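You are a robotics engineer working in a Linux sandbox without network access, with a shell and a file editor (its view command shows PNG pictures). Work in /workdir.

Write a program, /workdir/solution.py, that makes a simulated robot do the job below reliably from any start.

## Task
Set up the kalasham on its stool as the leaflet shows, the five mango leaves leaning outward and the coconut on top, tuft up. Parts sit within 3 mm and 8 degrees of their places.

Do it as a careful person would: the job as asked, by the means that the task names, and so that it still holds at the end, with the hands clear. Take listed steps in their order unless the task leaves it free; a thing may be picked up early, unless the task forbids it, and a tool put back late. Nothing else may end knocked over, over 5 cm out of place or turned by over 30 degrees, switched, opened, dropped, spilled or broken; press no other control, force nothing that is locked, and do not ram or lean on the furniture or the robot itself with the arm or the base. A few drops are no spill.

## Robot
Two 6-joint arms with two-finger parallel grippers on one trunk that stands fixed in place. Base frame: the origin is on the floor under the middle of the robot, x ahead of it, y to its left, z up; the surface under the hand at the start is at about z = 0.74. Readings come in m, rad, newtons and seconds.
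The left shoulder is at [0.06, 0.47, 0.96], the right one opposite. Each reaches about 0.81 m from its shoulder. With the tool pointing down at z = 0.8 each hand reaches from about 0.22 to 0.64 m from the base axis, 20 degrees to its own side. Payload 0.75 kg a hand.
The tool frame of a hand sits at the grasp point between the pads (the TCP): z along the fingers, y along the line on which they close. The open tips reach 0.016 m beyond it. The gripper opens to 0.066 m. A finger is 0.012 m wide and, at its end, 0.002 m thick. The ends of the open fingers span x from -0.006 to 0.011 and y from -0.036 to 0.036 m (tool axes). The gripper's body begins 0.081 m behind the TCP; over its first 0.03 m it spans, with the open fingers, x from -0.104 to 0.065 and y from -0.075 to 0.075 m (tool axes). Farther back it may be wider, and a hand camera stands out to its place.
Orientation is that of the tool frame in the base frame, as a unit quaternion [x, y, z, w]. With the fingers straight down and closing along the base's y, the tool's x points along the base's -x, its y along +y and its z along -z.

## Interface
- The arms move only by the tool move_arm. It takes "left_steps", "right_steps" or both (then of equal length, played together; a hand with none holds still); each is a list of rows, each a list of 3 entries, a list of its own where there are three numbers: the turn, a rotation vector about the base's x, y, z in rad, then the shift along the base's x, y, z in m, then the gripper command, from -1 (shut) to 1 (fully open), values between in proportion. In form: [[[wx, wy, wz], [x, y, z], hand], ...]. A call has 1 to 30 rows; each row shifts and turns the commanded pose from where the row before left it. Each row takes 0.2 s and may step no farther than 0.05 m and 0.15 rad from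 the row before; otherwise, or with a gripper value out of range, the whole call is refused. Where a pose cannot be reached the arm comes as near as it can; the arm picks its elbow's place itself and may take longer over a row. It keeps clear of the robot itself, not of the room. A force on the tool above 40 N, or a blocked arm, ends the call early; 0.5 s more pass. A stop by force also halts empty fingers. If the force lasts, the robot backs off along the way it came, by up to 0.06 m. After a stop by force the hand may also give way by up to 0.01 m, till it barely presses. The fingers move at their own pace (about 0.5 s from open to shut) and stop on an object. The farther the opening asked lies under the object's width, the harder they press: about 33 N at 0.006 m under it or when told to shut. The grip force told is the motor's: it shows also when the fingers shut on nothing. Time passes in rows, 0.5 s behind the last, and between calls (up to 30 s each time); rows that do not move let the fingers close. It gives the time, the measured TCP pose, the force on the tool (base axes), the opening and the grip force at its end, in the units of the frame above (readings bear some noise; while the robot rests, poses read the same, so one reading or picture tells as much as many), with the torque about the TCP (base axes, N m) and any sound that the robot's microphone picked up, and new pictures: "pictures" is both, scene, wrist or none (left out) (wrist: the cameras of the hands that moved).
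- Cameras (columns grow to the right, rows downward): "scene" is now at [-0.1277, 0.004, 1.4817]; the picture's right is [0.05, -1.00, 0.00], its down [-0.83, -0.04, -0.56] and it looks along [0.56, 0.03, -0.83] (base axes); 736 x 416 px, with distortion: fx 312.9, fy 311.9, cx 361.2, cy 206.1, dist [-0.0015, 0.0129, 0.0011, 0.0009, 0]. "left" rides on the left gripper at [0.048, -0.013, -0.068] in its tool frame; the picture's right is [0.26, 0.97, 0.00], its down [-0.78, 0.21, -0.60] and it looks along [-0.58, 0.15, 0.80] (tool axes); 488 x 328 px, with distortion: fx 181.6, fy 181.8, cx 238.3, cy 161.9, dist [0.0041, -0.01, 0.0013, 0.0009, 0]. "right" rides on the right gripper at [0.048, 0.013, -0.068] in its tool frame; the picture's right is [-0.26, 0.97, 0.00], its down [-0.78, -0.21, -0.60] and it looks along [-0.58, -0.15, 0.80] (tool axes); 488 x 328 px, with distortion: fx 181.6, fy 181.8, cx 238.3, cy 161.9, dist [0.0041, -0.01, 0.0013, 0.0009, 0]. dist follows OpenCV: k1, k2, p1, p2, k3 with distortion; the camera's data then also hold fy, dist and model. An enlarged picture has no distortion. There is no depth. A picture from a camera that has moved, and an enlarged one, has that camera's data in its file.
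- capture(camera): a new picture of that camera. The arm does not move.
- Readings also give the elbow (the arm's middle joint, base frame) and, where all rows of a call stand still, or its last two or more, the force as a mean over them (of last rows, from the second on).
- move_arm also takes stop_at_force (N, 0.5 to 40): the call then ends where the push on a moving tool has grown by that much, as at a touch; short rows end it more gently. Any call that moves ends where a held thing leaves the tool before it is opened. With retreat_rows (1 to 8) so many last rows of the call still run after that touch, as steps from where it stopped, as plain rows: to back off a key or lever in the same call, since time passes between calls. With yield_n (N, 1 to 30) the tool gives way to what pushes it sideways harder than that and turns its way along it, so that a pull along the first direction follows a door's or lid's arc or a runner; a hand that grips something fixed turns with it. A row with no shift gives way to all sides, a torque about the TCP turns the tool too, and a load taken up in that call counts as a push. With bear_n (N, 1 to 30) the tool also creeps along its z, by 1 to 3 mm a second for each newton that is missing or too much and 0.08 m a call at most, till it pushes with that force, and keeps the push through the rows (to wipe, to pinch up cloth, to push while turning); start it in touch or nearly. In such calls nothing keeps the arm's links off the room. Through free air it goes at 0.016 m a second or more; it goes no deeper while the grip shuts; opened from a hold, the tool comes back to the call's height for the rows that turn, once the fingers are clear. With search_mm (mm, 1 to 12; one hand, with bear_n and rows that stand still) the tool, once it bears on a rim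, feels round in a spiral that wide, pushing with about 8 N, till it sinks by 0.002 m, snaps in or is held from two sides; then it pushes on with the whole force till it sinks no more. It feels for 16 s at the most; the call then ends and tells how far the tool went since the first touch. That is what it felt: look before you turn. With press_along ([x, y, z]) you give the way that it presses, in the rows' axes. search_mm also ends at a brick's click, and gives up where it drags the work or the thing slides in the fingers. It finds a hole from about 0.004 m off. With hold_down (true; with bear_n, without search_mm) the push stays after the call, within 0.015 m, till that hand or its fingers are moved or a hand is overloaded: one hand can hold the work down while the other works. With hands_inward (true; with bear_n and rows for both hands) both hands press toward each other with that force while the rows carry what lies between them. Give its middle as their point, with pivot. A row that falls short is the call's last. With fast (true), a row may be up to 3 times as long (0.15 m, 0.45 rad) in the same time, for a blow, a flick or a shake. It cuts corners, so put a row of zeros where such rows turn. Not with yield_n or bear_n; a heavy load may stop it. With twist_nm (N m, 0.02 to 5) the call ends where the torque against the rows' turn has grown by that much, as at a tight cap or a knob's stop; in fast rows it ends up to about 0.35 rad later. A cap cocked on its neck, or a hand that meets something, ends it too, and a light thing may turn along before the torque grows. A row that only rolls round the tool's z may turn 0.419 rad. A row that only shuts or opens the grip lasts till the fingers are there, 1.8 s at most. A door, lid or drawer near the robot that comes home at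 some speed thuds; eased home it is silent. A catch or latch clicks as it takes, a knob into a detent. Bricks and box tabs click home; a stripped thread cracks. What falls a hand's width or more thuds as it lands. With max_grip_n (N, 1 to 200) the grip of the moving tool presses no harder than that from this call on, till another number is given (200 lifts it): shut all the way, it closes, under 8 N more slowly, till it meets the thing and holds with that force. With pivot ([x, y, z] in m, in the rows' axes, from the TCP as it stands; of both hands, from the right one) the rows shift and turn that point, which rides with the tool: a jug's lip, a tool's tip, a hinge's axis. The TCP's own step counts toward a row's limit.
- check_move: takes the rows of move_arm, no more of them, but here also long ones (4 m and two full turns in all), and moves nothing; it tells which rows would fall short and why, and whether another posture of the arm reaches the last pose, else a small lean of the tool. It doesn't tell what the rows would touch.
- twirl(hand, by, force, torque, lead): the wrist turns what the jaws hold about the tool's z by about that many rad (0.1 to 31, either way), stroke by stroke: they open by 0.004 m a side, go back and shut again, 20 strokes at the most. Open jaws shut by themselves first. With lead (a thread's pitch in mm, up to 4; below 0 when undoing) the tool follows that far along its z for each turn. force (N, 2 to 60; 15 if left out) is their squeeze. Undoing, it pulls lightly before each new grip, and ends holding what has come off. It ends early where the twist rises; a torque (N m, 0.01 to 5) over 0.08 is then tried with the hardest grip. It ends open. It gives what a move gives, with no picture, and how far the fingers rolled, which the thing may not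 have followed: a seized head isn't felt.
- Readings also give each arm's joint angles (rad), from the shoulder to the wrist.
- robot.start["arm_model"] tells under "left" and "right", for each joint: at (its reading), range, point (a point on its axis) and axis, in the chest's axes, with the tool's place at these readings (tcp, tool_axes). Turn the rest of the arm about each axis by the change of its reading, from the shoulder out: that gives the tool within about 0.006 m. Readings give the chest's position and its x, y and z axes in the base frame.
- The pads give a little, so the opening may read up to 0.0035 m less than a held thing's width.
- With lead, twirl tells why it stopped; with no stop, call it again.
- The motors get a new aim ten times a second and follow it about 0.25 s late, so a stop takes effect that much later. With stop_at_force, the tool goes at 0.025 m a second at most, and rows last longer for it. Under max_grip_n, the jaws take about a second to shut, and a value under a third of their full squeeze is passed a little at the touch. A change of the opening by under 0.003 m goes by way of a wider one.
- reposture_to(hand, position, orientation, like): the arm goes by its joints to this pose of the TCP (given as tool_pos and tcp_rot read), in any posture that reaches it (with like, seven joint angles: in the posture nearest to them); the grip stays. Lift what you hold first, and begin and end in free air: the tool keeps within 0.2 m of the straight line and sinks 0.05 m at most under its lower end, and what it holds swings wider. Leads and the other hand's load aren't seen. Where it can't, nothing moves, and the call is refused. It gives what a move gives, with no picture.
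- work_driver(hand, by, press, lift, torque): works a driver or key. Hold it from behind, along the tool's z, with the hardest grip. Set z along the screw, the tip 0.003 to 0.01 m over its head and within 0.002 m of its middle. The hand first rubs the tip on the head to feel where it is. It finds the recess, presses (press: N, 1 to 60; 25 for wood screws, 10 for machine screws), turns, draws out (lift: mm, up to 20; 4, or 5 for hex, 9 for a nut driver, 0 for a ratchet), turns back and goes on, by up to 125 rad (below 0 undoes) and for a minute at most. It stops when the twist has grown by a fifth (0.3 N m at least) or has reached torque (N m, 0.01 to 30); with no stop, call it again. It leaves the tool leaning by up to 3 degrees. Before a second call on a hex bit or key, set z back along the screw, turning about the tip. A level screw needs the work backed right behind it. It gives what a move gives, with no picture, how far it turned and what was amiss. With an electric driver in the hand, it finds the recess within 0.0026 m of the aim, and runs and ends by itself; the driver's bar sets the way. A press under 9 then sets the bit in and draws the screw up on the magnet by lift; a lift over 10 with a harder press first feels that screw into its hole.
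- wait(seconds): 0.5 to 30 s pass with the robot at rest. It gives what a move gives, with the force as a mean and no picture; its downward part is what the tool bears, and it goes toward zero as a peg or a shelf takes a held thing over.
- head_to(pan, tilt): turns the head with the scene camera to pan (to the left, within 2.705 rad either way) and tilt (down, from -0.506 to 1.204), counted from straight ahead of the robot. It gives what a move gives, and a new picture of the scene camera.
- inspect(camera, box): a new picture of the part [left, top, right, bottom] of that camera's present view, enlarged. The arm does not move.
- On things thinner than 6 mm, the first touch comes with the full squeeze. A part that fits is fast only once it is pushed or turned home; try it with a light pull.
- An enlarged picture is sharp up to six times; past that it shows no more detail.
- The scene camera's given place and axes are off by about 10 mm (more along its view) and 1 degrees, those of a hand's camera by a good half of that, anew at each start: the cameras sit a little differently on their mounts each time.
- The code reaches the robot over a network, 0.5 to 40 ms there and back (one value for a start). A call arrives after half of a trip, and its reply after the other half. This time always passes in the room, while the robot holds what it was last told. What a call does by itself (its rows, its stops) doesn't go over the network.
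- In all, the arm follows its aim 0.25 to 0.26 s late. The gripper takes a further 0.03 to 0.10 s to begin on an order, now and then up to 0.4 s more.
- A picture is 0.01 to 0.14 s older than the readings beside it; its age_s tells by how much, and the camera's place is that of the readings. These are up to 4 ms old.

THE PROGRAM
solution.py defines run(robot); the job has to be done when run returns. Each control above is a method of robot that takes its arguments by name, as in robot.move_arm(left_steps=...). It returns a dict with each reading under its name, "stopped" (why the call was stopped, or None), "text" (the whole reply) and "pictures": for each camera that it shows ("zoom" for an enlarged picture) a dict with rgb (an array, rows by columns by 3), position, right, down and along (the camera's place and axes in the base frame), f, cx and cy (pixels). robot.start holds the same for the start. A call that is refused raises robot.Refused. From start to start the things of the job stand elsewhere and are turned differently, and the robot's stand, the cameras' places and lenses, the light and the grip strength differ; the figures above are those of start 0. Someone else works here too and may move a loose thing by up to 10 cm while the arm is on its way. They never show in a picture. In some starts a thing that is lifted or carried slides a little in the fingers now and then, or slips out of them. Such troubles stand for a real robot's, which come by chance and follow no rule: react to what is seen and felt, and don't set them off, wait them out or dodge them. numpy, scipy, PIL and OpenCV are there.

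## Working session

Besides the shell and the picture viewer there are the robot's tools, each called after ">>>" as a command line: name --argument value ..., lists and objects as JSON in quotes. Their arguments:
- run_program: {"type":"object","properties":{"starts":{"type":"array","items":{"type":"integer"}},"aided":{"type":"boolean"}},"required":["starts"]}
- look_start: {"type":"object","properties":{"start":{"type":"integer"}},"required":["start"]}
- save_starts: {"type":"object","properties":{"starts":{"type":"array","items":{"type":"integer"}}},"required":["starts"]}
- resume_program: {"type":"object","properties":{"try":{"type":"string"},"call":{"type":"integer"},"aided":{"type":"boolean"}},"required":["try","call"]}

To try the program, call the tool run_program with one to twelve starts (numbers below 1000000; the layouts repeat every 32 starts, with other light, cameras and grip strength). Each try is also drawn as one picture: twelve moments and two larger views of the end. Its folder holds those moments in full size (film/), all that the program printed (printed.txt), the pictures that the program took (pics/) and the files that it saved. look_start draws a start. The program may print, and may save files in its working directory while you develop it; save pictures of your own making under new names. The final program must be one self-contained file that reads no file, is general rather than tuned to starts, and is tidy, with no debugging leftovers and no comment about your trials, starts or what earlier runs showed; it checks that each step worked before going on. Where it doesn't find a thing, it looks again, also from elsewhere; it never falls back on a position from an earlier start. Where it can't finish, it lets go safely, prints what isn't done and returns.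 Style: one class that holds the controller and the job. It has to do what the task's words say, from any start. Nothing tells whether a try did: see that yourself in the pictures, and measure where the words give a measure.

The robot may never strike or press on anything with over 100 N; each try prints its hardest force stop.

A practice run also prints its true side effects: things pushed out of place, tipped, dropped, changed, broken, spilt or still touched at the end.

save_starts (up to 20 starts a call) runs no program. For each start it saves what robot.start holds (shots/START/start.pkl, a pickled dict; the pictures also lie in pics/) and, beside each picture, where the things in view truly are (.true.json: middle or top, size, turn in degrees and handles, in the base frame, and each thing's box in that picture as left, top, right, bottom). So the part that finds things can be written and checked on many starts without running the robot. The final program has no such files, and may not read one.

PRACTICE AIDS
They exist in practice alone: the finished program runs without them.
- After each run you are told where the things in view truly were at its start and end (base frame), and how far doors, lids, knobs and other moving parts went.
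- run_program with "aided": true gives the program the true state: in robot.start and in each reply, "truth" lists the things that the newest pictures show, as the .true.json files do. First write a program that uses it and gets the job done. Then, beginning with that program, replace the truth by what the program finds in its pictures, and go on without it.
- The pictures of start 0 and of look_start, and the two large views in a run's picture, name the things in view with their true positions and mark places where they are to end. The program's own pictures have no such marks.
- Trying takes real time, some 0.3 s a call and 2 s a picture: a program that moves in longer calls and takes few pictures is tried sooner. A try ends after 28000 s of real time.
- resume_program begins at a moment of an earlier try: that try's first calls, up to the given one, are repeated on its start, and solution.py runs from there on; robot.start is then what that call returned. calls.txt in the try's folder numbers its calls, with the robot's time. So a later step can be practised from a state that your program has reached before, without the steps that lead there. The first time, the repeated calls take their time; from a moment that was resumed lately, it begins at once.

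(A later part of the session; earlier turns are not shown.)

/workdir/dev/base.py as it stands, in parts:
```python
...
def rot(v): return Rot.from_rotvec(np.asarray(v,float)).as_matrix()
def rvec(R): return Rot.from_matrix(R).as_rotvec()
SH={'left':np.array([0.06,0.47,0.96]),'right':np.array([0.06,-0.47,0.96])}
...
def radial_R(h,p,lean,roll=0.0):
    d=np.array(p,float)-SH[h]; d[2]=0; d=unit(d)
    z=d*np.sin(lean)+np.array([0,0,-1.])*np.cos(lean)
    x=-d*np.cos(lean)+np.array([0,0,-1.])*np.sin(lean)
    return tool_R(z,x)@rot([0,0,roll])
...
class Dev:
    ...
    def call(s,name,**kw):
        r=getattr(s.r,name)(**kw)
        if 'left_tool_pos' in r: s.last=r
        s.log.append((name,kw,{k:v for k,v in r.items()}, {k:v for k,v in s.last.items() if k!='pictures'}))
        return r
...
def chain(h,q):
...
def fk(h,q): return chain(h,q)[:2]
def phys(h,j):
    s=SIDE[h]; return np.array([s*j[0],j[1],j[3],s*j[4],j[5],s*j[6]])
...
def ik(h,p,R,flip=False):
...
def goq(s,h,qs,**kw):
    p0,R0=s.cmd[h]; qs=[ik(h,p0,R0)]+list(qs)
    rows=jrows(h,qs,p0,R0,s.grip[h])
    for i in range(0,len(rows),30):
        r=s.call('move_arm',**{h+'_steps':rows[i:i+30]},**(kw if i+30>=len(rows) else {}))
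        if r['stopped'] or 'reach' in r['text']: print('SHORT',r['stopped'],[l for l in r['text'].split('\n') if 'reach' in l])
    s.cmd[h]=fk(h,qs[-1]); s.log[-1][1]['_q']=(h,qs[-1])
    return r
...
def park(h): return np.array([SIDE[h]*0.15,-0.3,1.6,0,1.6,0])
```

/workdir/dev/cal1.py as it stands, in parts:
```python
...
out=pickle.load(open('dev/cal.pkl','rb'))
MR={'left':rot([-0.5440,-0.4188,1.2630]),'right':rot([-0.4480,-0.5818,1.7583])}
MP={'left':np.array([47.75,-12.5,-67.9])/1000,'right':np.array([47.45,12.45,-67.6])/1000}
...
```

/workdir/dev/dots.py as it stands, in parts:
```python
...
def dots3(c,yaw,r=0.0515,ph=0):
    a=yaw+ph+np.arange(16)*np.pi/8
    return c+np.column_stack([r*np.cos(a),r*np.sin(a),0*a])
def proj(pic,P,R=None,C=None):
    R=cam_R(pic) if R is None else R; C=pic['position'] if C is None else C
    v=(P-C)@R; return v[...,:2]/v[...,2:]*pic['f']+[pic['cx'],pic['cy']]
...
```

```bash
cd /workdir && cat dev/cal1.py dev/cal2.py dev/cal3.py dev/a4.py dev/e3.py dev/geo0.py; ls runs runs/005* runs/005*/pics | head -60
```

```text
from dots import *
from scipy.optimize import least_squares
out=pickle.load(open('dev/cal.pkl','rb'))
MR={'left':rot([-0.5440,-0.4188,1.2630]),'right':rot([-0.4480,-0.5818,1.7583])}
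MP={'left':np.array([47.75,-12.5,-67.9])/1000,'right':np.array([47.45,12.45,-67.6])/1000}
def grav(h,q):
    p,R,ax,pts=chain(h,q)
    coms=[(0.8,(pts[1]+pts[2])/2*1.0,1),(0.35,pts[2]+0.3*(pts[3]-pts[2]),2),(0.45,pts[2]+0.8*(pts[3]-pts[2]),3),(0.12,p-R[:,2]*0.16,4),(0.5,p+R@[-0.01,0,-0.105],5)]
    t=np.zeros(6)
    for m,c,k in coms:
        t[:k+1]+=np.einsum('ij,ij->i',ax[:k+1],np.cross(c-pts[:k+1],[0,0,-9.81*m]))
    return t
def feats(r,use):
    h=r['h']; Rt=r['Rr']@MR[h].T; p=r['Cr']-Rt@MP[h]; q=ik(h,p,Rt)
    if q is None: q=r['q']
    p,R,ax,pts=chain(h,q); C=r['Cr']
    J=np.vstack([np.cross(ax,C-pts).T,ax.T]); t=grav(h,q); cols={}
    cols['off']=J
    cols['mount']=np.block([[R,np.zeros((3,3))],[np.zeros((3,3)),R]])
    cols['flex']=(J*t)[:,1:5]
    cols['play']=(J*np.tanh(t/0.03))[:,[1,3,4,5]]
    cols['gain']=J*(q-[0,0.3,1.5,0,1,0])
    cols['sin']=np.hstack([J*np.sin(q),J*np.cos(q)])
    cols['dir']=J*np.sign(r['qc']-q)
    I=np.eye(3)
    cols['base']=np.block([[I,np.cross(I,C-SH[h]).T[:,:2]],[np.zeros((3,3)),I[:,:2]]])
    cols['scale']=np.r_[C-r['S'],0,0,0][:,None]
    Rp=np.vstack([np.cross(I,p-C).T*-1,I])
    cols['tcprot']=Rp
    return np.hstack([cols[u] for u in use]),[cols[u].shape[1] for u in use]
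if __name__=='__main__':
  for use in (['off','mount'],['off','mount','base','scale'],['off','mount','flex','base','scale'],['off','mount','flex','play','base','scale'],['off','mount','flex','gain','base','scale'],['off','mount','flex','dir','base','scale'],['off','mount','flex','sin','base','scale']):
    print(use)
    for st,(t,rec) in out.items():
        for h in SH:
            rr=[r for r in rec if r['h']==h]
            if h=='right': rr=rr[:6]+rr[6:58:13]+rr[-22:]
            for r in rr: r['S']=np.array(t['centre'])+[0,0,0.015]
            A=np.array([feats(r,use)[0] for r in rr]); n=feats(rr[0],use)[1]
            y=np.array([np.r_[r['C']-r['Cr'],rvec(r['R']@r['Rr'].T)] for r in rr])
            # express at the stool
            T=np.array([np.block([[np.eye(3),np.cross(np.eye(3),r['S']-r['Cr']).T],[np.zeros((3,3)),np.eye(3)*0.1]]) for r in rr])
            A=T@A; y=(T@y[...,None])[...,0]
            AA=A.reshape(-1,A.shape[2]); x=np.linalg.solve(AA.T@AA+1e-4*np.eye(AA.shape[1]),AA.T@y.ravel())
            e=y-A@x
            print('  ',st,h,'mm %.2f deg %.2f'%(e[:,:3].std()*1000,np.degrees(e[:,3:].std()*10)),' '.join(f'{u}{np.round(v*1000).astype(int)}' for u,v in zip(use,np.split(x,np.cumsum(n)))) if len(use) in (5,) or 'play' in use else '')
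from cal1 import *
import base
def model(h,q,x):
    t=grav(h,q)
    q=q+x['off']+np.r_[0,x['flex'],0]*t+x['gain']*(q-[0,0.3,1.5,0,1,0])+x['play']*np.tanh(t/0.03)
    L=x['len']; B=rot(np.r_[x['tilt'],0])
    R1=B@Rz(q[0]); R2=R1@Ry(q[1]); e=SH[h]+x['base']+R2@[0.06+L[0],0,0.3+L[1]]
    R3=R2@Ry(q[2]-np.pi/2); w=e+R3[:,0]*(FORE+L[2])
    R6=R3@Rx(q[3])@Ry(q[4])@Rx(q[5]); p=w+R6[:,0]*HAND; R=R6@FLANGE
    return p+R@(MP[h]+x['mp']),R@rot(x['mr'])@MR[h]
SZ=dict(off=(6,.05),flex=(4,.02),gain=(6,.02),play=(6,.01),len=(3,.005),tilt=(2,.02),base=(3,.02),mp=(3,.008),mr=(3,.008),sp=(3,.0004),sy=(1,.005),sc=(1,.002))
for use in (['off','mp','mr','base','sy','sc'],['off','mp','mr','base','sy','sc','flex'],['off','mp','mr','base','sy','sc','len'],['off','mp','mr','sp','sy','sc','len','flex'],['off','mp','mr','base','sy','sc','play'],['off','mp','mr','base','sy','sc','gain'],['off','mp','mr','base','sy','sc','tilt']):
    print(use)
    for st,(t,rec) in out.items():
        for h in SH:
            rr=[r for r in rec if r['h']==h]
            if h=='right': rr=rr[:6]+rr[6:58:13]+rr[-22:]
            for r in rr:
                Rt=r['Rr']@MR[h].T; q=ik(h,r['Cr']-Rt@MP[h],Rt); r['qq']=r['q'] if q is None else q
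            def un(v):
                x={k:np.zeros(n) for k,(n,s) in SZ.items()}; i=0
                for k in use: n,s=SZ[k]; x[k]=v[i:i+n]*s; i+=n
                return x
            def res(v):
                x=un(v); P=dots3(np.array(t['centre'])+[0,0,0.015]+x['sp'],np.radians(t['yaw'])+x['sy'][0],0.0505*(1+x['sc'][0])); o=[]
                for r in rr:
                    C,R=model(h,r['qq'],x); o.append(((proj(r['pic'],P,R,C)-r['D'])[r['ok']]).ravel())
                return np.r_[np.concatenate(o),v*1.5]
            n=sum(SZ[k][0] for k in use); s=least_squares(res,np.zeros(n),method='lm'); x=un(s.x)
            print('  ',st,h[0],'px %.2f'%s.fun[:-n].std(),' '.join(f'{k}{np.round(x[k]*1000,0).astype(int)}' for k in (use if len(use)==6 else ['base']+use[6:])))
from cal1 import *
SG=np.r_[[.015]*3,[.05]*3,[.006]*3,[.01]*3,[.01]*3]
def model(h,q,x):
    q=q+x[:6]; p,R=fk(h,q); p=p+x[12:15]
    return p+R@(MP[h]+x[6:9]),R@rot(x[9:12])@MR[h]
DS=[]
for st,(t,rec) in out.items():
  for h in SH:
    rr=[r for r in rec if r['h']==h]
    if h=='right': rr=rr[:6]+rr[6:58:13]+rr[-22:]
    for r in rr:
        Rt=r['Rr']@MR[h].T; r['qq']=ik(h,r['Cr']-Rt@MP[h],Rt)
    P=dots3(np.array(t['centre'])+[0,0,0.015],np.radians(t['yaw']),0.0505)
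    def res(v):
        o=[]
        for r in rr:
            C,R=model(h,r['qq'],v*SG); o.append(((proj(r['pic'],P,R,C)-r['D'])[r['ok']]).ravel())
        return np.r_[np.concatenate(o),v*1]
    s=least_squares(res,np.zeros(15),method='lm'); x=s.x*SG
    cols={}
    for r in rr:
        C,R=model(h,r['qq'],x); q=r['qq']; p,Rt,ax,pts=chain(h,q+x[:6]); Pk=P[r['ok']]; u0=proj(r['pic'],Pk,R,C)
        def d(v,w): return ((proj(r['pic'],Pk,rot(w*1e-5)@R,C+v*1e-5)-u0)/1e-5).ravel()
        G=np.column_stack([d(e,0*e) for e in np.eye(3)]+[d(0*e,e) for e in np.eye(3)])
        J=G@np.vstack([np.cross(ax,C-pts).T,ax.T]); tq=grav(h,q); f={}
        for j in range(6):
            f[f'gain{j}']=J[:,j:j+1]*(q[j]-1); f[f'dir{j}']=J[:,j:j+1]*np.sign(r['qc'][j]-q[j]); f[f'lag{j}']=J[:,j:j+1]*(r['qc'][j]-q[j])*50
            for k in (1,2,3,4,5,6,8): f[f'sin{k}_{j}']=J[:,j:j+1]*[np.sin(k*q[j]),np.cos(k*q[j])]
            if j: f[f'flex{j}']=J[:,j:j+1]*tq[j]; f[f'play{j}']=J[:,j:j+1]*np.tanh(tq[j]/0.01)
        R1=Rz(q[0]);R2=R1@Ry(q[1]);R3=R2@Ry(q[2]-np.pi/2);R4=R3@Rx(q[3]);R5=R4@Ry(q[4])
        for k,(Rk,o) in enumerate(((np.eye(3),pts[0]),(R1,pts[0]),(R2,pts[2]),(R3,pts[3]),(R4,pts[3]),(R5,pts[3]))):
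            for a in range(3):
                f[f'tr{k}{a}']=G[:,:3]@Rk[:,a:a+1]; f[f'ro{k}{a}']=(G@np.r_[np.cross(Rk[:,a],C-o),Rk[:,a]])[:,None]
        f['f']=(u0-[r['pic']['cx'],r['pic']['cy']]).reshape(-1,1); f['pp']=np.tile(np.eye(2),(len(Pk),1))*400
        f['shift']=G[:,:3]@(r['Cr']-r['p']-r['Rt']@MP[h])[:,None]*1000
        for k,v in f.items(): cols.setdefault(k,[]).append(v)
    DS.append((st,h,s.jac[:-15]/SG,s.fun[:-15],{k:np.vstack(v) for k,v in cols.items()}))
use=[]
def rms(use,show=False):
    o=[]
    for st,h,A,b,cols in DS:
        A=np.hstack([A]+[cols[k] for k in use]); x=np.linalg.solve(A.T@A+np.eye(A.shape[1])*300,-A.T@b); o.append((A@x+b).std())
        if show: print('     ',st,h,np.round(x[15:]*1000,1))
    return np.array(o)
print(rms([]))
for it in range(8):
    sc={k:np.log(rms(use+[k])).mean()+0.012*DS[0][4][k].shape[1] for k in DS[0][4] if k not in use}
    o=sorted(sc,key=sc.get); use.append(o[0]); print([(k,round(sc[k],2)) for k in o[:5]],rms(use))
rms(use,True)
from base import *
import glob
def readq(h,last):
    q=phys(h,last[h+'_joint angles']); p,R,ax,pts=chain(h,q)
    J=np.vstack([np.cross(ax,p-pts).T/1e-4,ax.T/1e-3,np.eye(6)/1e-3])
    e=np.r_[(np.array(last[h+'_tool_pos'])-p)/1e-4,rvec(Rot.from_quat(last[h+'_tcp_rot']).as_matrix()@R.T)/1e-3,np.zeros(6)]
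    return q+np.linalg.lstsq(J,e,rcond=None)[0]
if __name__=='__main__':
  for f in sorted(glob.glob('runs/007*/log.pkl')):
    s,log=pickle.load(open(f,'rb'))
    for n,kw,r,last in log[2:7]: print(n,r['clock'],r['right_tool_pos'])
    L=[(kw['_q'][1],readq('right',last),last) for n,kw,r,last in log if '_q' in kw and kw['_q'][0]=='right'][1:]
    q0=L[0][0]; L=L[1:]
    for j in range(6):
        print(j,' '.join('%.0f:%.1f'%((c[j]-q0[j])*1000,(m[j]-q0[j])*1000) for c,m,_ in L[j*52:(j+1)*52]))
        print('   others sd',np.std([m-q0 for c,m,_ in L[j*52:(j+1)*52]],0)*1000)
def run(robot):
    d=Dev(robot); rng=np.random.default_rng(int(robot.start['right_tool_pos'][0]*1e4))
    c=np.array(truth(robot.start,'stool')[0]['centre'])+[0,0,0.015]
    for h in SH: d.goq(h,[park(h)])
    d.call('inspect',camera='scene',box=[0,0,736,416])
    for h in ('right','left'):
        q0=park(h); n=0
        for it in range(200000):
            R=Rot.random(random_state=rng).as_matrix(); along=R@unit(-CAMP[h])
            if along[2]>-0.55: continue
            p=c-along*rng.uniform(0.1,0.22)
            q=ik(h,p,R)
            if q is None or not safe(h,q) or np.abs(q-q0).max()>(2.2 if n else 3) or not safepath(h,q0,q): continue
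            d.goq(h,[q]); q0=q
            d.call('inspect',camera=h,box=[244-105,164-70,244+105,164+70])
            n+=1
            if n==6 and h=='right':
                for j in range(6):
                    for k in (0.015,0.03,0.06,0.045,0.03,0.015,0.0,-0.03,0):
                        qq=q.copy(); qq[j]+=k*(1 if j<3 else 2)
                        d.goq(h,[qq]); d.call('inspect',camera=h,box=[244-105,164-70,244+105,164+70])
            if n==30: break
        up=q0.copy(); up[1]-=0.3
        d.goq(h,[up,park(h)])
    d.save()
from cal1 import *
def model(h,q,x):
    q=q+x[:6]; p,R=fk(h,q); p=p+x[12:15]
    return p+R@(MP[h]+x[6:9]),R@rot(x[9:12])@MR[h]
SG=np.r_[[.015]*3,[.05]*3,[.006]*3,[.01]*3,[.01]*3]
def picq(h,pic,last):
    Rt=cam_R(pic)@MR[h].T; q0=phys(h,last[h+'_joint angles']); q=ik(h,pic['position']-Rt@MP[h],Rt,q0[4]<0)
    return q0 if q is None or abs(q0[4])<0.2 else q
t,rec=out[0]; X={}
for h in SH:
    rr=[r for r in rec if r['h']==h]
    if h=='right': rr=rr[:6]+rr[6:58:13]+rr[-22:]
    for r in rr:
        Rt=r['Rr']@MR[h].T; r['qq']=ik(h,r['Cr']-Rt@MP[h],Rt)
    P=dots3(np.array(t['centre'])+[0,0,0.015],np.radians(t['yaw']),0.0505)
    def res(v):
        o=[]
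        for r in rr:
            C,R=model(h,r['qq'],v*SG); o.append(((proj(r['pic'],P,R,C)-r['D'])[r['ok']]).ravel())
        return np.r_[np.concatenate(o),v*2]
    X[h]=least_squares(res,np.zeros(15),method='lm').x*SG
    print(h,X[h]*1000,[round(float(np.abs(res(X[h]/SG)[i*30:i*30+30]).mean()),1) for i in range(len(rr)-2)])
V={}
import glob
for run in ('004','005'):
    s,log=pickle.load(open(f'runs/{run}_start0/log.pkl','rb'))
    names=sorted(glob.glob(f'runs/{run}_start0/pics/*zoom.png')); i=0
    for n,kw,r,last in log:
        if n=='inspect':
            pic=r['pictures']['zoom']; h=kw['camera']; key=run[-1]+'_'+names[i].split('/')[-1][:3]; i+=1
            if h=='scene': C,R=pic['position'],cam_R(pic)
            else: C,R=model(h,picq(h,pic,last),X[h])
            V[key]=dict(rgb=pic['rgb'],C=C,R=R,f=pic['f'],c=np.array([pic['cx'],pic['cy']]),cam=h,last=last)
print(list(V))
pickle.dump((V,X,s['truth']),open('dev/geo.pkl','wb'))
runs:
001_start0
004_start0
005_start0
006_start0
006_start22
006_start25
007_start3

runs/005_start0:
calls.txt
film
film.png
log.pkl
pics
printed.txt
solution.py

runs/005_start0/pics:
000_left.json
000_left.png
000_right.json
000_right.png
000_scene.json
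000_scene.png
005_right.json
005_right.png
005_scene.json
005_scene.png
006_zoom.json
006_zoom.png
008_right.json
008_right.png
008_scene.json
008_scene.png
009_zoom.json
009_zoom.png
012_right.json
012_right.png
012_scene.json
012_scene.png
013_zoom.json
013_zoom.png
015_right.json
015_right.png
015_scene.json
015_scene.png
016_zoom.json
016_zoom.png
018_right.json
018_right.png
020_zoom.json
020_zoom.png
021_right.json
021_right.png
022_zoom.json
022_zoom.png
024_right.json
024_right.png
026_zoom.json
```

View /workdir/start0/pics/000_scene.png

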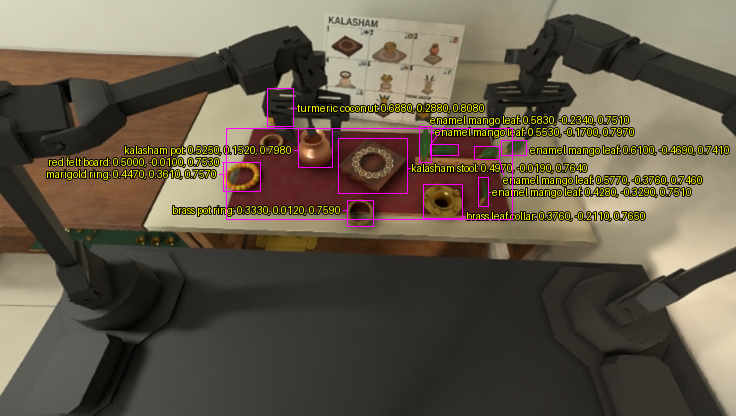

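```bash
cd /workdir && cat dev/mont.py; ls runs/004_start0/pics/*zoom.png runs/005_start0/pics/*zoom.png runs/001_start0/pics/*zoom.png | wc -l; python3 dev/mont.py 5 390 $(ls runs/004_start0/pics/*zoom.png runs/005_start0/pics/*zoom.png | head -30)
```

```text
import sys, cv2, numpy as np, glob, os
def mont(files,out,cols=3,w=None):
    ims=[cv2.imread(f) if isinstance(f,str) else f for f in files]
    w=w or ims[0].shape[1]
    ims=[cv2.resize(i,(w,int(i.shape[0]*w/i.shape[1])),interpolation=cv2.INTER_AREA) if i.shape[1]!=w else i.copy() for i in ims]
    H=max(i.shape[0] for i in ims)
    o=[]
    for f,i in zip(files,ims):
        i=np.vstack([i,np.zeros((H-i.shape[0],w,3),np.uint8)])
        if isinstance(f,str): cv2.putText(i,os.path.basename(f)[:-4],(4,14),0,0.45,(0,255,255),1)
        o.append(i)
    while len(o)%cols: o.append(np.zeros_like(o[0]))
    cv2.imwrite(out,np.vstack([np.hstack(o[k:k+cols]) for k in range(0,len(o),cols)]))
if __name__=='__main__':
    mont(sys.argv[3:],'/tmp/v.png',int(sys.argv[1]),int(sys.argv[2]) or None)
29
```

View /tmp/v.png

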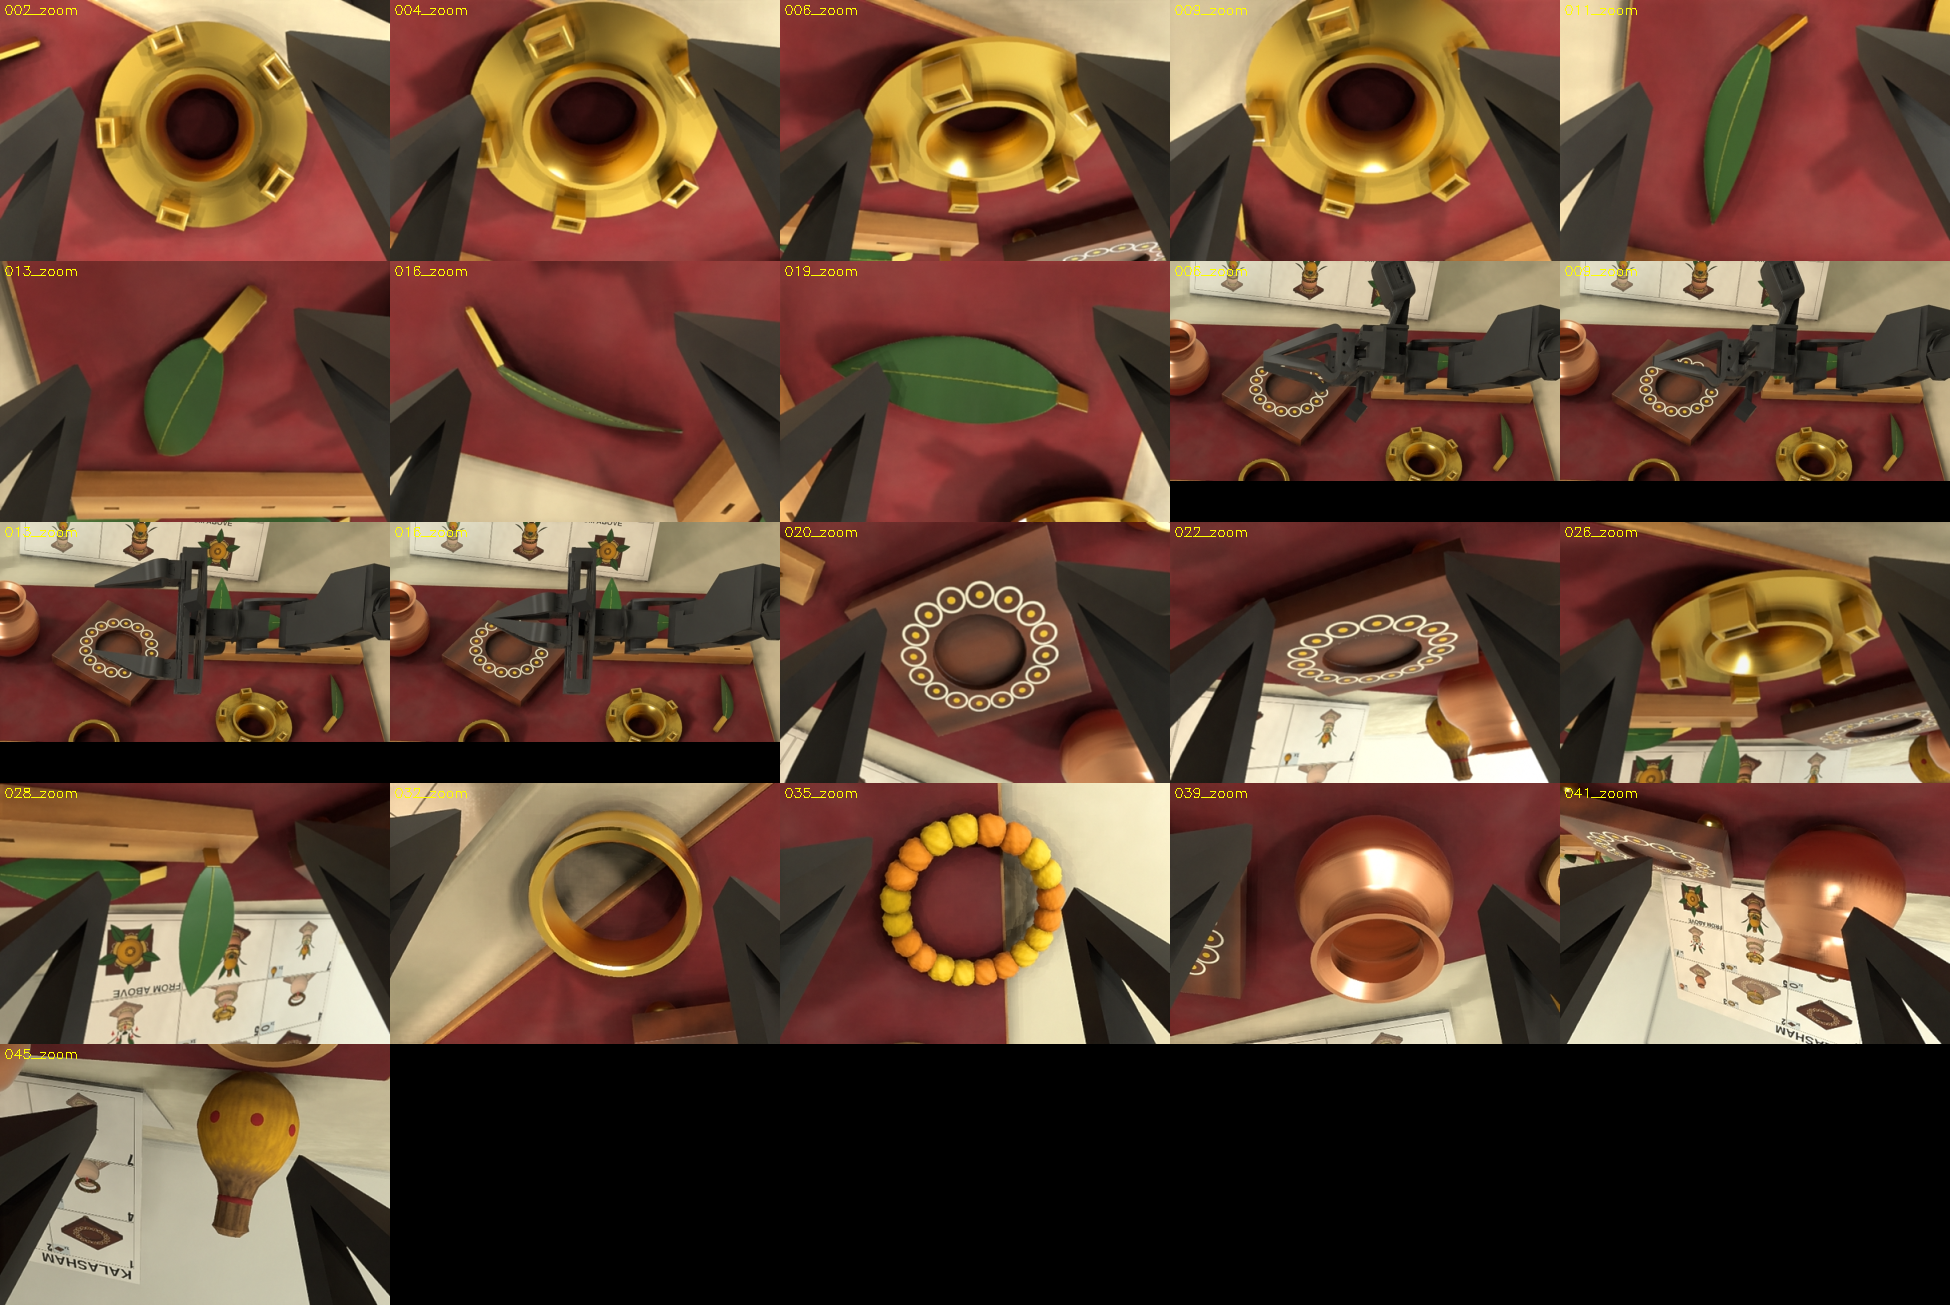

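```bash
cd /workdir && cat > /tmp/a.py <<'E'
import pickle, numpy as np
np.set_printoptions(precision=7, suppress=True, linewidth=170)
s,log=pickle.load(open('runs/006_start25/log.pkl','rb'))
print([k for k in s]); print(s['arm_model']['right'])
for n,kw,r,last in log[:6]:
    print(n,{k:v for k,v in r.items() if k not in('pictures','truth','text')})
    print(r['text'][:900])
    for c,p in r['pictures'].items(): print(c,{k:v for k,v in p.items() if k!='rgb'})
E
python3 /tmp/a.py | cut -c1-1100 | tail -62 | awk 'NR<3 || NR>22'
```

```text
right_tool_pos: [0.3652, -0.4234, 1.1512]
right_tcp_rot: [-0.073, 0.99, 0.015, 0.119]
left_finger_force: 0.0
left_joint angles: [0.14, -0.283, 0.0, 1.573, 0.021, 1.62, -0.005]
left_elbow: [0.0339, 0.4752, 1.2645]
right_tool_pos: [0.2971, 0.0087, 0.9026]
right_tcp_rot: [0.275, 0.949, 0.135, -0.072]
right_contact_force: [-4.3, -7.8, -0.4]
right_torque: [-0.12, -0.03, 0.11]
right_grip_width: 0.0659
right_finger_force: 0.0
right_joint angles: [1.033, 0.534, 0.0, 1.36, 0.243, 1.033, 1.494]
right_elbow: [0.164, -0.2931, 1.1863]
right joints allow a turn about the tool's z of: [1.571, -4.538]
chest position: [-0.0001, 0.0002, 0.9601]
chest axes: [[1.0, 0.0, 0.0], [0.0, 1.0, 0.0], [0.0, 0.0, 1.0]]
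head pan, tilt: [0.087, 1.005]
inspect {'stopped': None, '2.32 times; it has an f, cx and cy of its own': ''}
2.32 times; it has an f, cx and cy of its own
zoom {'position': array([0.2679, 0.0232, 0.9799]), 'right': array([0.7372, 0.6575, 0.1559]), 'down': array([ 0.5778, -0.733 ,  0.3592]), 'along': array([ 0.3504, -0.1747, -0.9202]), 'f': 421.5, 'cx': 231.0, 'cy': 159.1, 'age_s': 0.024}
move_arm {'stopped': None, 'clock': 13.2, 'left_tool_pos': [0.3637, 0.4231, 1.1539], 'left_tcp_rot': [0.073, 0.99, -0.018, 0.116], 'left_contact_force': [3.7, -0.5, 1.9], 'left_torque': [0.03, 0.05, 0.09], 'left_grip_width': 0.0661, 'left_finger_force': 0.1, 'left_joint angles': [0.14, -0.284, 0.0, 1.573, 0.021, 1.62, -0.005], 'left_elbow': [0.0329, 0.4725, 1.2618], 'right_tool_pos': [0.4163, -0.0323, 0.907], 'right_tcp_rot': [0.747, 0.558, 0.124, -0.34], 'right_contact_force': [-4.6, -3.5, 1.2], 'right_torque': [-0.06, -0.05, 0.15], 'right_grip_width': 0.0659, 'right_finger_force': 0.1, 'right_joint angles': [0.663, 0.625, 0.0, 1.339, 0.82, 1.037, 2.136], 'right_elbow': [0.2366, -0.3313, 1.171], "right joints allow a turn about the tool's z of": [0.873, -5.061], 'chest position': [-0.0001, 0.0002, 0.9601], 'chest axes': [[1.0, 0.0, 0.0], [0.0, 1.0, 0.0], [0.0, 0.0, 1.0]], 'head pan, tilt': [0.087, 1.005]}
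clock: 13.2
left_tool_pos: [0.3637, 0.4231, 1.1539]
left_tcp_rot: [0.073, 0.99, -0.018, 0.116]
left_contact_force: [3.7, -0.5, 1.9]
left_torque: [0.03, 0.05, 0.09]
left_grip_width: 0.0661
left_finger_force: 0.1
left_joint angles: [0.14, -0.284, 0.0, 1.573, 0.021, 1.62, -0.005]
left_elbow: [0.0329, 0.4725, 1.2618]
right_tool_pos: [0.4163, -0.0323, 0.907]
right_tcp_rot: [0.747, 0.558, 0.124, -0.34]
right_contact_force: [-4.6, -3.5, 1.2]
right_torque: [-0.06, -0.05, 0.15]
right_grip_width: 0.0659
right_finger_force: 0.1
right_joint angles: [0.663, 0.625, 0.0, 1.339, 0.82, 1.037, 2.136]
right_elbow: [0.2366, -0.3313, 1.171]
right joints allow a turn about the tool's z of: [0.873, -5.061]
chest position: [-0.0001, 0.0002, 0.9601]
chest axes: [[1.0, 0.0, 0.0], [0.0, 1.0, 0.0], [0.0, 0.0, 1.0]]
head pan, tilt: [0.087, 1.005]
```

```bash
cd /workdir && cat dev/cal4.py; cat > dev/cal5.py <<'E'
from cal1 import *
SG=np.r_[[.015]*3,[.05]*3,[.006]*3,[.01]*3,[.01]*3]
def model(h,q,x):
    q=q+x[:6]; p,R=fk(h,q); p=p+x[12:15]
    return p+R@(MP[h]+x[6:9]),R@rot(x[9:12])@MR[h]
for st in (0,):
    t,rec=out[st]; h='right'
    ra=[r for r in rec if r['h']==h]; rr=ra[:6]+ra[6:58:13]+ra[-22:]
    for r in ra:
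        Rt=r['Rr']@MR[h].T; r['qq']=ik(h,r['Cr']-Rt@MP[h],Rt)
    P=dots3(np.array(t['centre'])+[0,0,0.015],np.radians(t['yaw']),0.0505)
    def res(v):
        o=[]
        for r in rr:
            C,R=model(h,r['qq'],v*SG); o.append(((proj(r['pic'],P,R,C)-r['D'])[r['ok']]).ravel())
        return np.r_[np.concatenate(o),v*1]
    x=least_squares(res,np.zeros(15),method='lm').x*SG
    for r in ra[5:45]:
        C,R=model(h,r['qq'],x); e=(proj(r['pic'],P,R,C)-r['D'])[r['ok']]
        print(e.mean(0).round(1),e.std(0).round(2),r['pic']['age_s'],r['pic']['cx'],r['pic']['cy'],r['pic']['f'],((r['qq']-ra[5]['qq'])*1000).round(0), ((r['qq']-r['q'])*1000).round(1))
E
python3 dev/cal5.py
```

```text
exec(open('dev/cal3.py').read().split('DS=[]')[0])
V,X,_=pickle.load(open('dev/geo.pkl','rb'))
t,rec=out[0]; P=dots3(np.array(t['centre'])+[0,0,0.015],np.radians(t['yaw']),0.0505)
for h in ('right',):
  for r in [r for r in rec if r['h']==h][:62]:
    Rt=r['Rr']@MR[h].T; q=ik(h,r['Cr']-Rt@MP[h],Rt); C,R=model(h,q,X[h]); e=(proj(r['pic'],P,R,C)-r['D'])[r['ok']]
    print(np.round(e.mean(0),1),'%.2f'%(e-e.mean(0)).std(),np.round((r['qc']-q)*1000).astype(int),np.round((r['q']-q)*1000).astype(int),r['pic']['age_s'],np.round(r['Rt'].T@(r['Cr']-r['p'])*1000-MP[h]*1000,1))
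print(phys('left',V['5_041']['last']['left_joint angles']),phys('left',V['5_045']['last']['left_joint angles']))
[-2.8  0. ] [0.27 0.25] 0.071 231.0 159.1 421.5 [0. 0. 0. 0. 0. 0.] [-1.4 -1.9  1.5  1.6  0.2  0.2]
[ 0.2 -0.5] [0.12 0.09] 0.099 231.0 159.1 421.5 [ 1.  2. -3.  6.  5.  0.] [-0.5 -0.4 -0.1  0.8  0.5 -1.5]
[-0.3  0. ] [0.09 0.08] 0.093 231.0 159.1 421.5 [22. -1.  3.  4. -1.  9.] [-0.8 -2.6  0.5  2.7 -0.3 -0.3]
[ 0.2 -3. ] [0.24 0.25] 0.087 231.0 159.1 421.5 [46. -1.  2.  9.  3.  6.] [-1.4 -2.4  1.9  1.2 -0.7 -0.5]
[-0.2  0.4] [0.12 0.08] 0.08 231.0 159.1 421.5 [45. -1.  1.  5.  1.  3.] [-2.2 -0.4  0.9  1.5  0.9 -0.1]
[1.3 0.1] [0.11 0.09] 0.084 231.0 159.1 421.5 [28. -1.  1.  6.  4.  1.] [ 0.5 -0.8  1.   0.8 -0.1 -0.3]
[-0.4  1. ] [0.1  0.09] 0.068 231.0 159.1 421.5 [13. -2.  2.  9.  1.  1.] [-1.6 -1.6 -0.5  1.6  1.7 -0.3]
[-0.4  3.2] [0.18 0.19] 0.096 231.0 159.1 421.5 [-0. -2.  3.  5. -1.  1.] [-1.6 -0.2  0.2  1.3  1.5 -0.7]
[-0.5  4.8] [0.29 0.3 ] 0.1 231.0 159.1 421.5 [-33.  -3.   3.   4.   5.   1.] [-1.2 -0.7 -1.1  3.   1.2 -0.4]
[ 0.7 -4.2] [0.32 0.24] 0.094 231.0 159.1 421.5 [-9. -4. 10.  4. -6.  6.] [-0.7  0.  -1.4  2.5  0.9 -1.3]
[0.2 0. ] [0.1  0.08] 0.099 231.0 159.1 421.5 [-9. -4. 10.  5. -1.  5.] [-0.3  0.1 -1.9  1.2  1.4 -1.4]
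[-2.5 -0.3] [0.4  0.35] 0.083 231.0 159.1 421.5 [-9.  3. 10.  4.  1.  7.] [-2.2 -0.2 -1.3  2.3  1.  -1.4]
[-1.1  0.1] [0.28 0.29] 0.087 231.0 159.1 421.5 [-9. 24. 13.  5. -6.  7.] [-2.3  0.4  0.8  1.1  1.5 -1.6]
[-0.1  0.1] [0.13 0.1 ] 0.081 231.0 159.1 421.5 [-9. 25. 12.  6.  2.  7.] [-2.5 -0.5 -0.   2.2  0.4 -2. ]
[0.1 0.3] [0.08 0.08] 0.076 231.0 159.1 421.5 [-9. 24. 13.  5. -3.  6.] [-2.4 -1.9  0.9  1.9  0.2 -0.6]
[-0.  -0.1] [0.12 0.09] 0.07 231.0 159.1 421.5 [-8. 12. 13.  6. -3.  6.] [-1.9  0.4  0.   2.2  0.6 -0.4]
[ 0.6 -0.4] [0.14 0.17] 0.092 231.0 159.1 421.5 [ -8. -34.  11.   8.  -2.   5.] [-1.8 -1.2  1.2  1.1 -0.1 -0.3]
[-0.5  0.2] [0.17 0.14] 0.086 231.0 159.1 421.5 [ -8. -32.  11.   5.  -1.   5.] [-1.9 -1.4  1.5  2.1  1.  -0.1]
[-0.5  0.3] [0.12 0.1 ] 0.09 231.0 159.1 421.5 [ -8. -25.  10.   4.   4.   4.] [-1.8 -1.4  0.6  2.9 -0.1 -0.4]
[-1.   0.1] [0.18 0.14] 0.084 231.0 159.1 421.5 [ -8. -24.  24.   5.   5.   4.] [-1.9 -0.7  0.3  2.   1.1 -0.5]
[-1.7  0.1] [0.3  0.21] 0.089 231.0 159.1 421.5 [ -8. -24.  61.   6.  -1.   4.] [-1.8 -0.5  1.5  0.6 -0.4 -0.6]
[-0.2  0. ] [0.11 0.09] 0.077 231.0 159.1 421.5 [ -8. -24.  56.   2.  -2.   8.] [-1.4 -1.1  1.4  1.4  0.2  0.9]
[-0.2 -0. ] [0.33 0.09] 0.071 231.0 159.1 421.5 [ -8. -25.  32.   2.   3.   8.] [-1.5 -1.6  1.5  1.7 -0.7 -1.2]
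[ 0.5 -0.1] [0.07 0.08] 0.089 231.0 159.1 421.5 [ -8. -24.  16.   8.   1.   4.] [-1.5 -1.1 -0.7  0.9  1.7 -1. ]
[ 1.1 -0. ] [0.08 0.1 ] 0.083 231.0 159.1 421.5 [ -8. -25. -10.   8.   1.   4.] [-1.4  0.4 -0.1  0.6  0.8 -0.5]
[-1.3  0.1] [0.19 0.18] 0.078 231.0 159.1 421.5 [ -8. -24.   3.   5.   1.   6.] [-1.  -0.4  0.4  1.6  1.4 -1. ]
[-0.1 -1.5] [0.18 0.16] 0.095 231.0 159.1 421.5 [ -8. -23.   3.  36.   1.   4.] [-1.6 -0.  -1.1  2.2  0.8 -0.4]
[-0.5 -0.8] [0.19 0.18] 0.099 231.0 159.1 421.5 [ -8. -23.   6.  59.  -2.   6.] [-1.2 -0.1  0.8  1.5  0.2  0.7]
[-0.3 -1.3] [0.16 0.17] 0.07 231.0 159.1 421.5 [ -8. -24.   7. 120.   1.   5.] [-1.  -1.   1.5  1.9  0.8 -0.1]
[-0.1  0.4] [0.11 0.09] 0.097 231.0 159.1 421.5 [ -8. -24.   7. 100.   4.   5.] [-0.9 -0.8  1.7  2.1 -0.3  0.7]
[0.1 0.5] [0.13 0.09] 0.068 231.0 159.1 421.5 [ -8. -22.  10.  69.  -5.   5.] [-1.3  0.8 -1.5  2.3  0.3 -1.5]
[0.9 0.9] [0.15 0.1 ] 0.086 231.0 159.1 421.5 [ -8. -24.  13.  37.  -5.   5.] [-1.4 -0.5  0.3  2.   0.7 -1.4]
[-0.4  1.7] [0.14 0.09] 0.08 231.0 159.1 421.5 [ -8. -23.  14.  10.   0.   5.] [-1.2 -0.2  1.1  1.9  0.7 -0.1]
[0.4 2.6] [0.14 0.1 ] 0.084 231.0 159.1 421.5 [ -8. -20.   4. -49.   5.   5.] [-1.5 -0.8 -0.7  1.5  0.2 -1.7]
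[-2.2 -1. ] [0.23 0.22] 0.068 231.0 159.1 421.5 [ -8. -20.   4.   5.   2.   5.] [-1.1 -1.2 -0.1  1.4 -0.1 -0.1]
[-0.8 -0.1] [0.1 0.1] 0.086 231.0 159.1 421.5 [ -7. -21.   5.   8.  25.   4.] [-0.8 -2.3  0.8  2.2  0.4 -0.4]
[-1.5 -0. ] [0.17 0.16] 0.08 231.0 159.1 421.5 [ -7. -21.   5.   3.  58.   7.] [-0.9 -1.5  0.6  1.8  0.1 -0.3]
[-1.9  0.4] [0.19 0.13] 0.098 231.0 159.1 421.5 [ -8. -20.   5.   3. 116.   6.] [-1.  -1.3  0.8  1.4  1.1 -0.7]
[-0.1 -0.1] [0.12 0.11] 0.069 231.0 159.1 421.5 [ -7. -20.   8.   2.  92.  11.] [-0.8 -0.8  0.5  1.5 -1.  -0.9]
[ 2.2 -1.6] [0.19 0.14] 0.095 231.0 159.1 421.5 [ -7. -20.   7.   5.   9.   9.] [-1.7 -0.5 -0.4  1.6 -0.2 -1.1]
```

```bash
cd /workdir && cat > dev/e5.py <<'E'
def readq(h,last):
    q=phys(h,last[h+'_joint angles']); p,R,ax,pts=chain(h,q)
    J=np.vstack([np.cross(ax,p-pts).T/1e-4,ax.T/1e-3,np.eye(6)/1e-3])
    e=np.r_[(np.array(last[h+'_tool_pos'])-p)/1e-4,rvec(Rot.from_quat(last[h+'_tcp_rot']).as_matrix()@R.T)/1e-3,np.zeros(6)]
    return q+np.linalg.lstsq(J,e,rcond=None)[0]
def run(robot):
    d=Dev(robot); h='right'
    for k in SH: d.goq(k,[park(k)])
    def play(qs,still=5):
        p0,R0=d.cmd[h]; rows=[]
        for q in qs:
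            p,R=fk(h,q); rows.append([list(map(float,rvec(R@R0.T))),list(map(float,p-p0)),1.0]); p0,R0=p,R
        rows+=[[[0,0,0],[0,0,0],1.0]]*still
        d.cmd[h]=(p0,R0); d.call('move_arm',right_steps=rows)
    def show(tag,p,q):
        print(tag,((np.array(d.last[h+'_tool_pos'])-p)*1000).round(1),((readq(h,d.last)-q)*1000).round(1),d.last[h+'_contact_force'])
    for p,yaw,lean,roll in (([0.48,-0.05,0.95],0.5,0.9,0.7),([0.40,-0.08,0.95],0.0,0.7,0.0)):
        p=np.array(p); R=rot([0,0,yaw])@radial_R(h,p,lean,roll); q=ik(h,p,R); print('POSE',q)
        up=ik(h,p+[0,0,0.03],R); print('dq',(q-up)*1000)
        d.goq(h,[up]); play([up+(q-up)*t for t in (0.25,0.5,0.75,1)],0); show('t0',p,q)
        for k in range(6): d.call('wait',seconds=0.5); show('wait',p,q)
        for n in (4,12):
            for k in range(4):
                play([up],1); play([up+(q-up)*t for t in np.arange(1,n+1)/n]); show(f'rep{n}',p,q)
        sg=np.sign(q-up); far=q-sg*np.array([0.03,0.06,0.04,0.05,0.05,0.05]); c=np.zeros(6)
        for k in range(7):
            play([(far+q)/2+c,far+c],1); play([far+(q-far)*t+c for t in np.arange(1,7)/6]); show('learn',p,q)
            c-=(readq(h,d.last)-q)*(1 if k<2 else 0.5)
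        print('c',c*1000)
        for k in range(1,9):
            pp=p-[0,0,0.003*k]; qq=ik(h,pp,R); play([qq+c]); show('down',pp,qq)
        for k in range(2):
            play([(far+q)/2+c,far+c],1); play([far+(q-far)*t+c for t in np.arange(1,7)/6]); show('again',p,q)
            play([ik(h,p-[0,0,0.003*k],R)+c for k in range(1,6)]); show('down15',p-[0,0,0.015],ik(h,p-[0,0,0.015],R))
        play([(far+q)/2,far],1); c=np.zeros(6); play([q]); show('int',p,q)
        for k in range(8):
            c-=(readq(h,d.last)-q)*0.9; play([q+c],4); show('int',p,q)
E
cat dev/base.py dev/e5.py > solution.py
```

```text
(no output)
```

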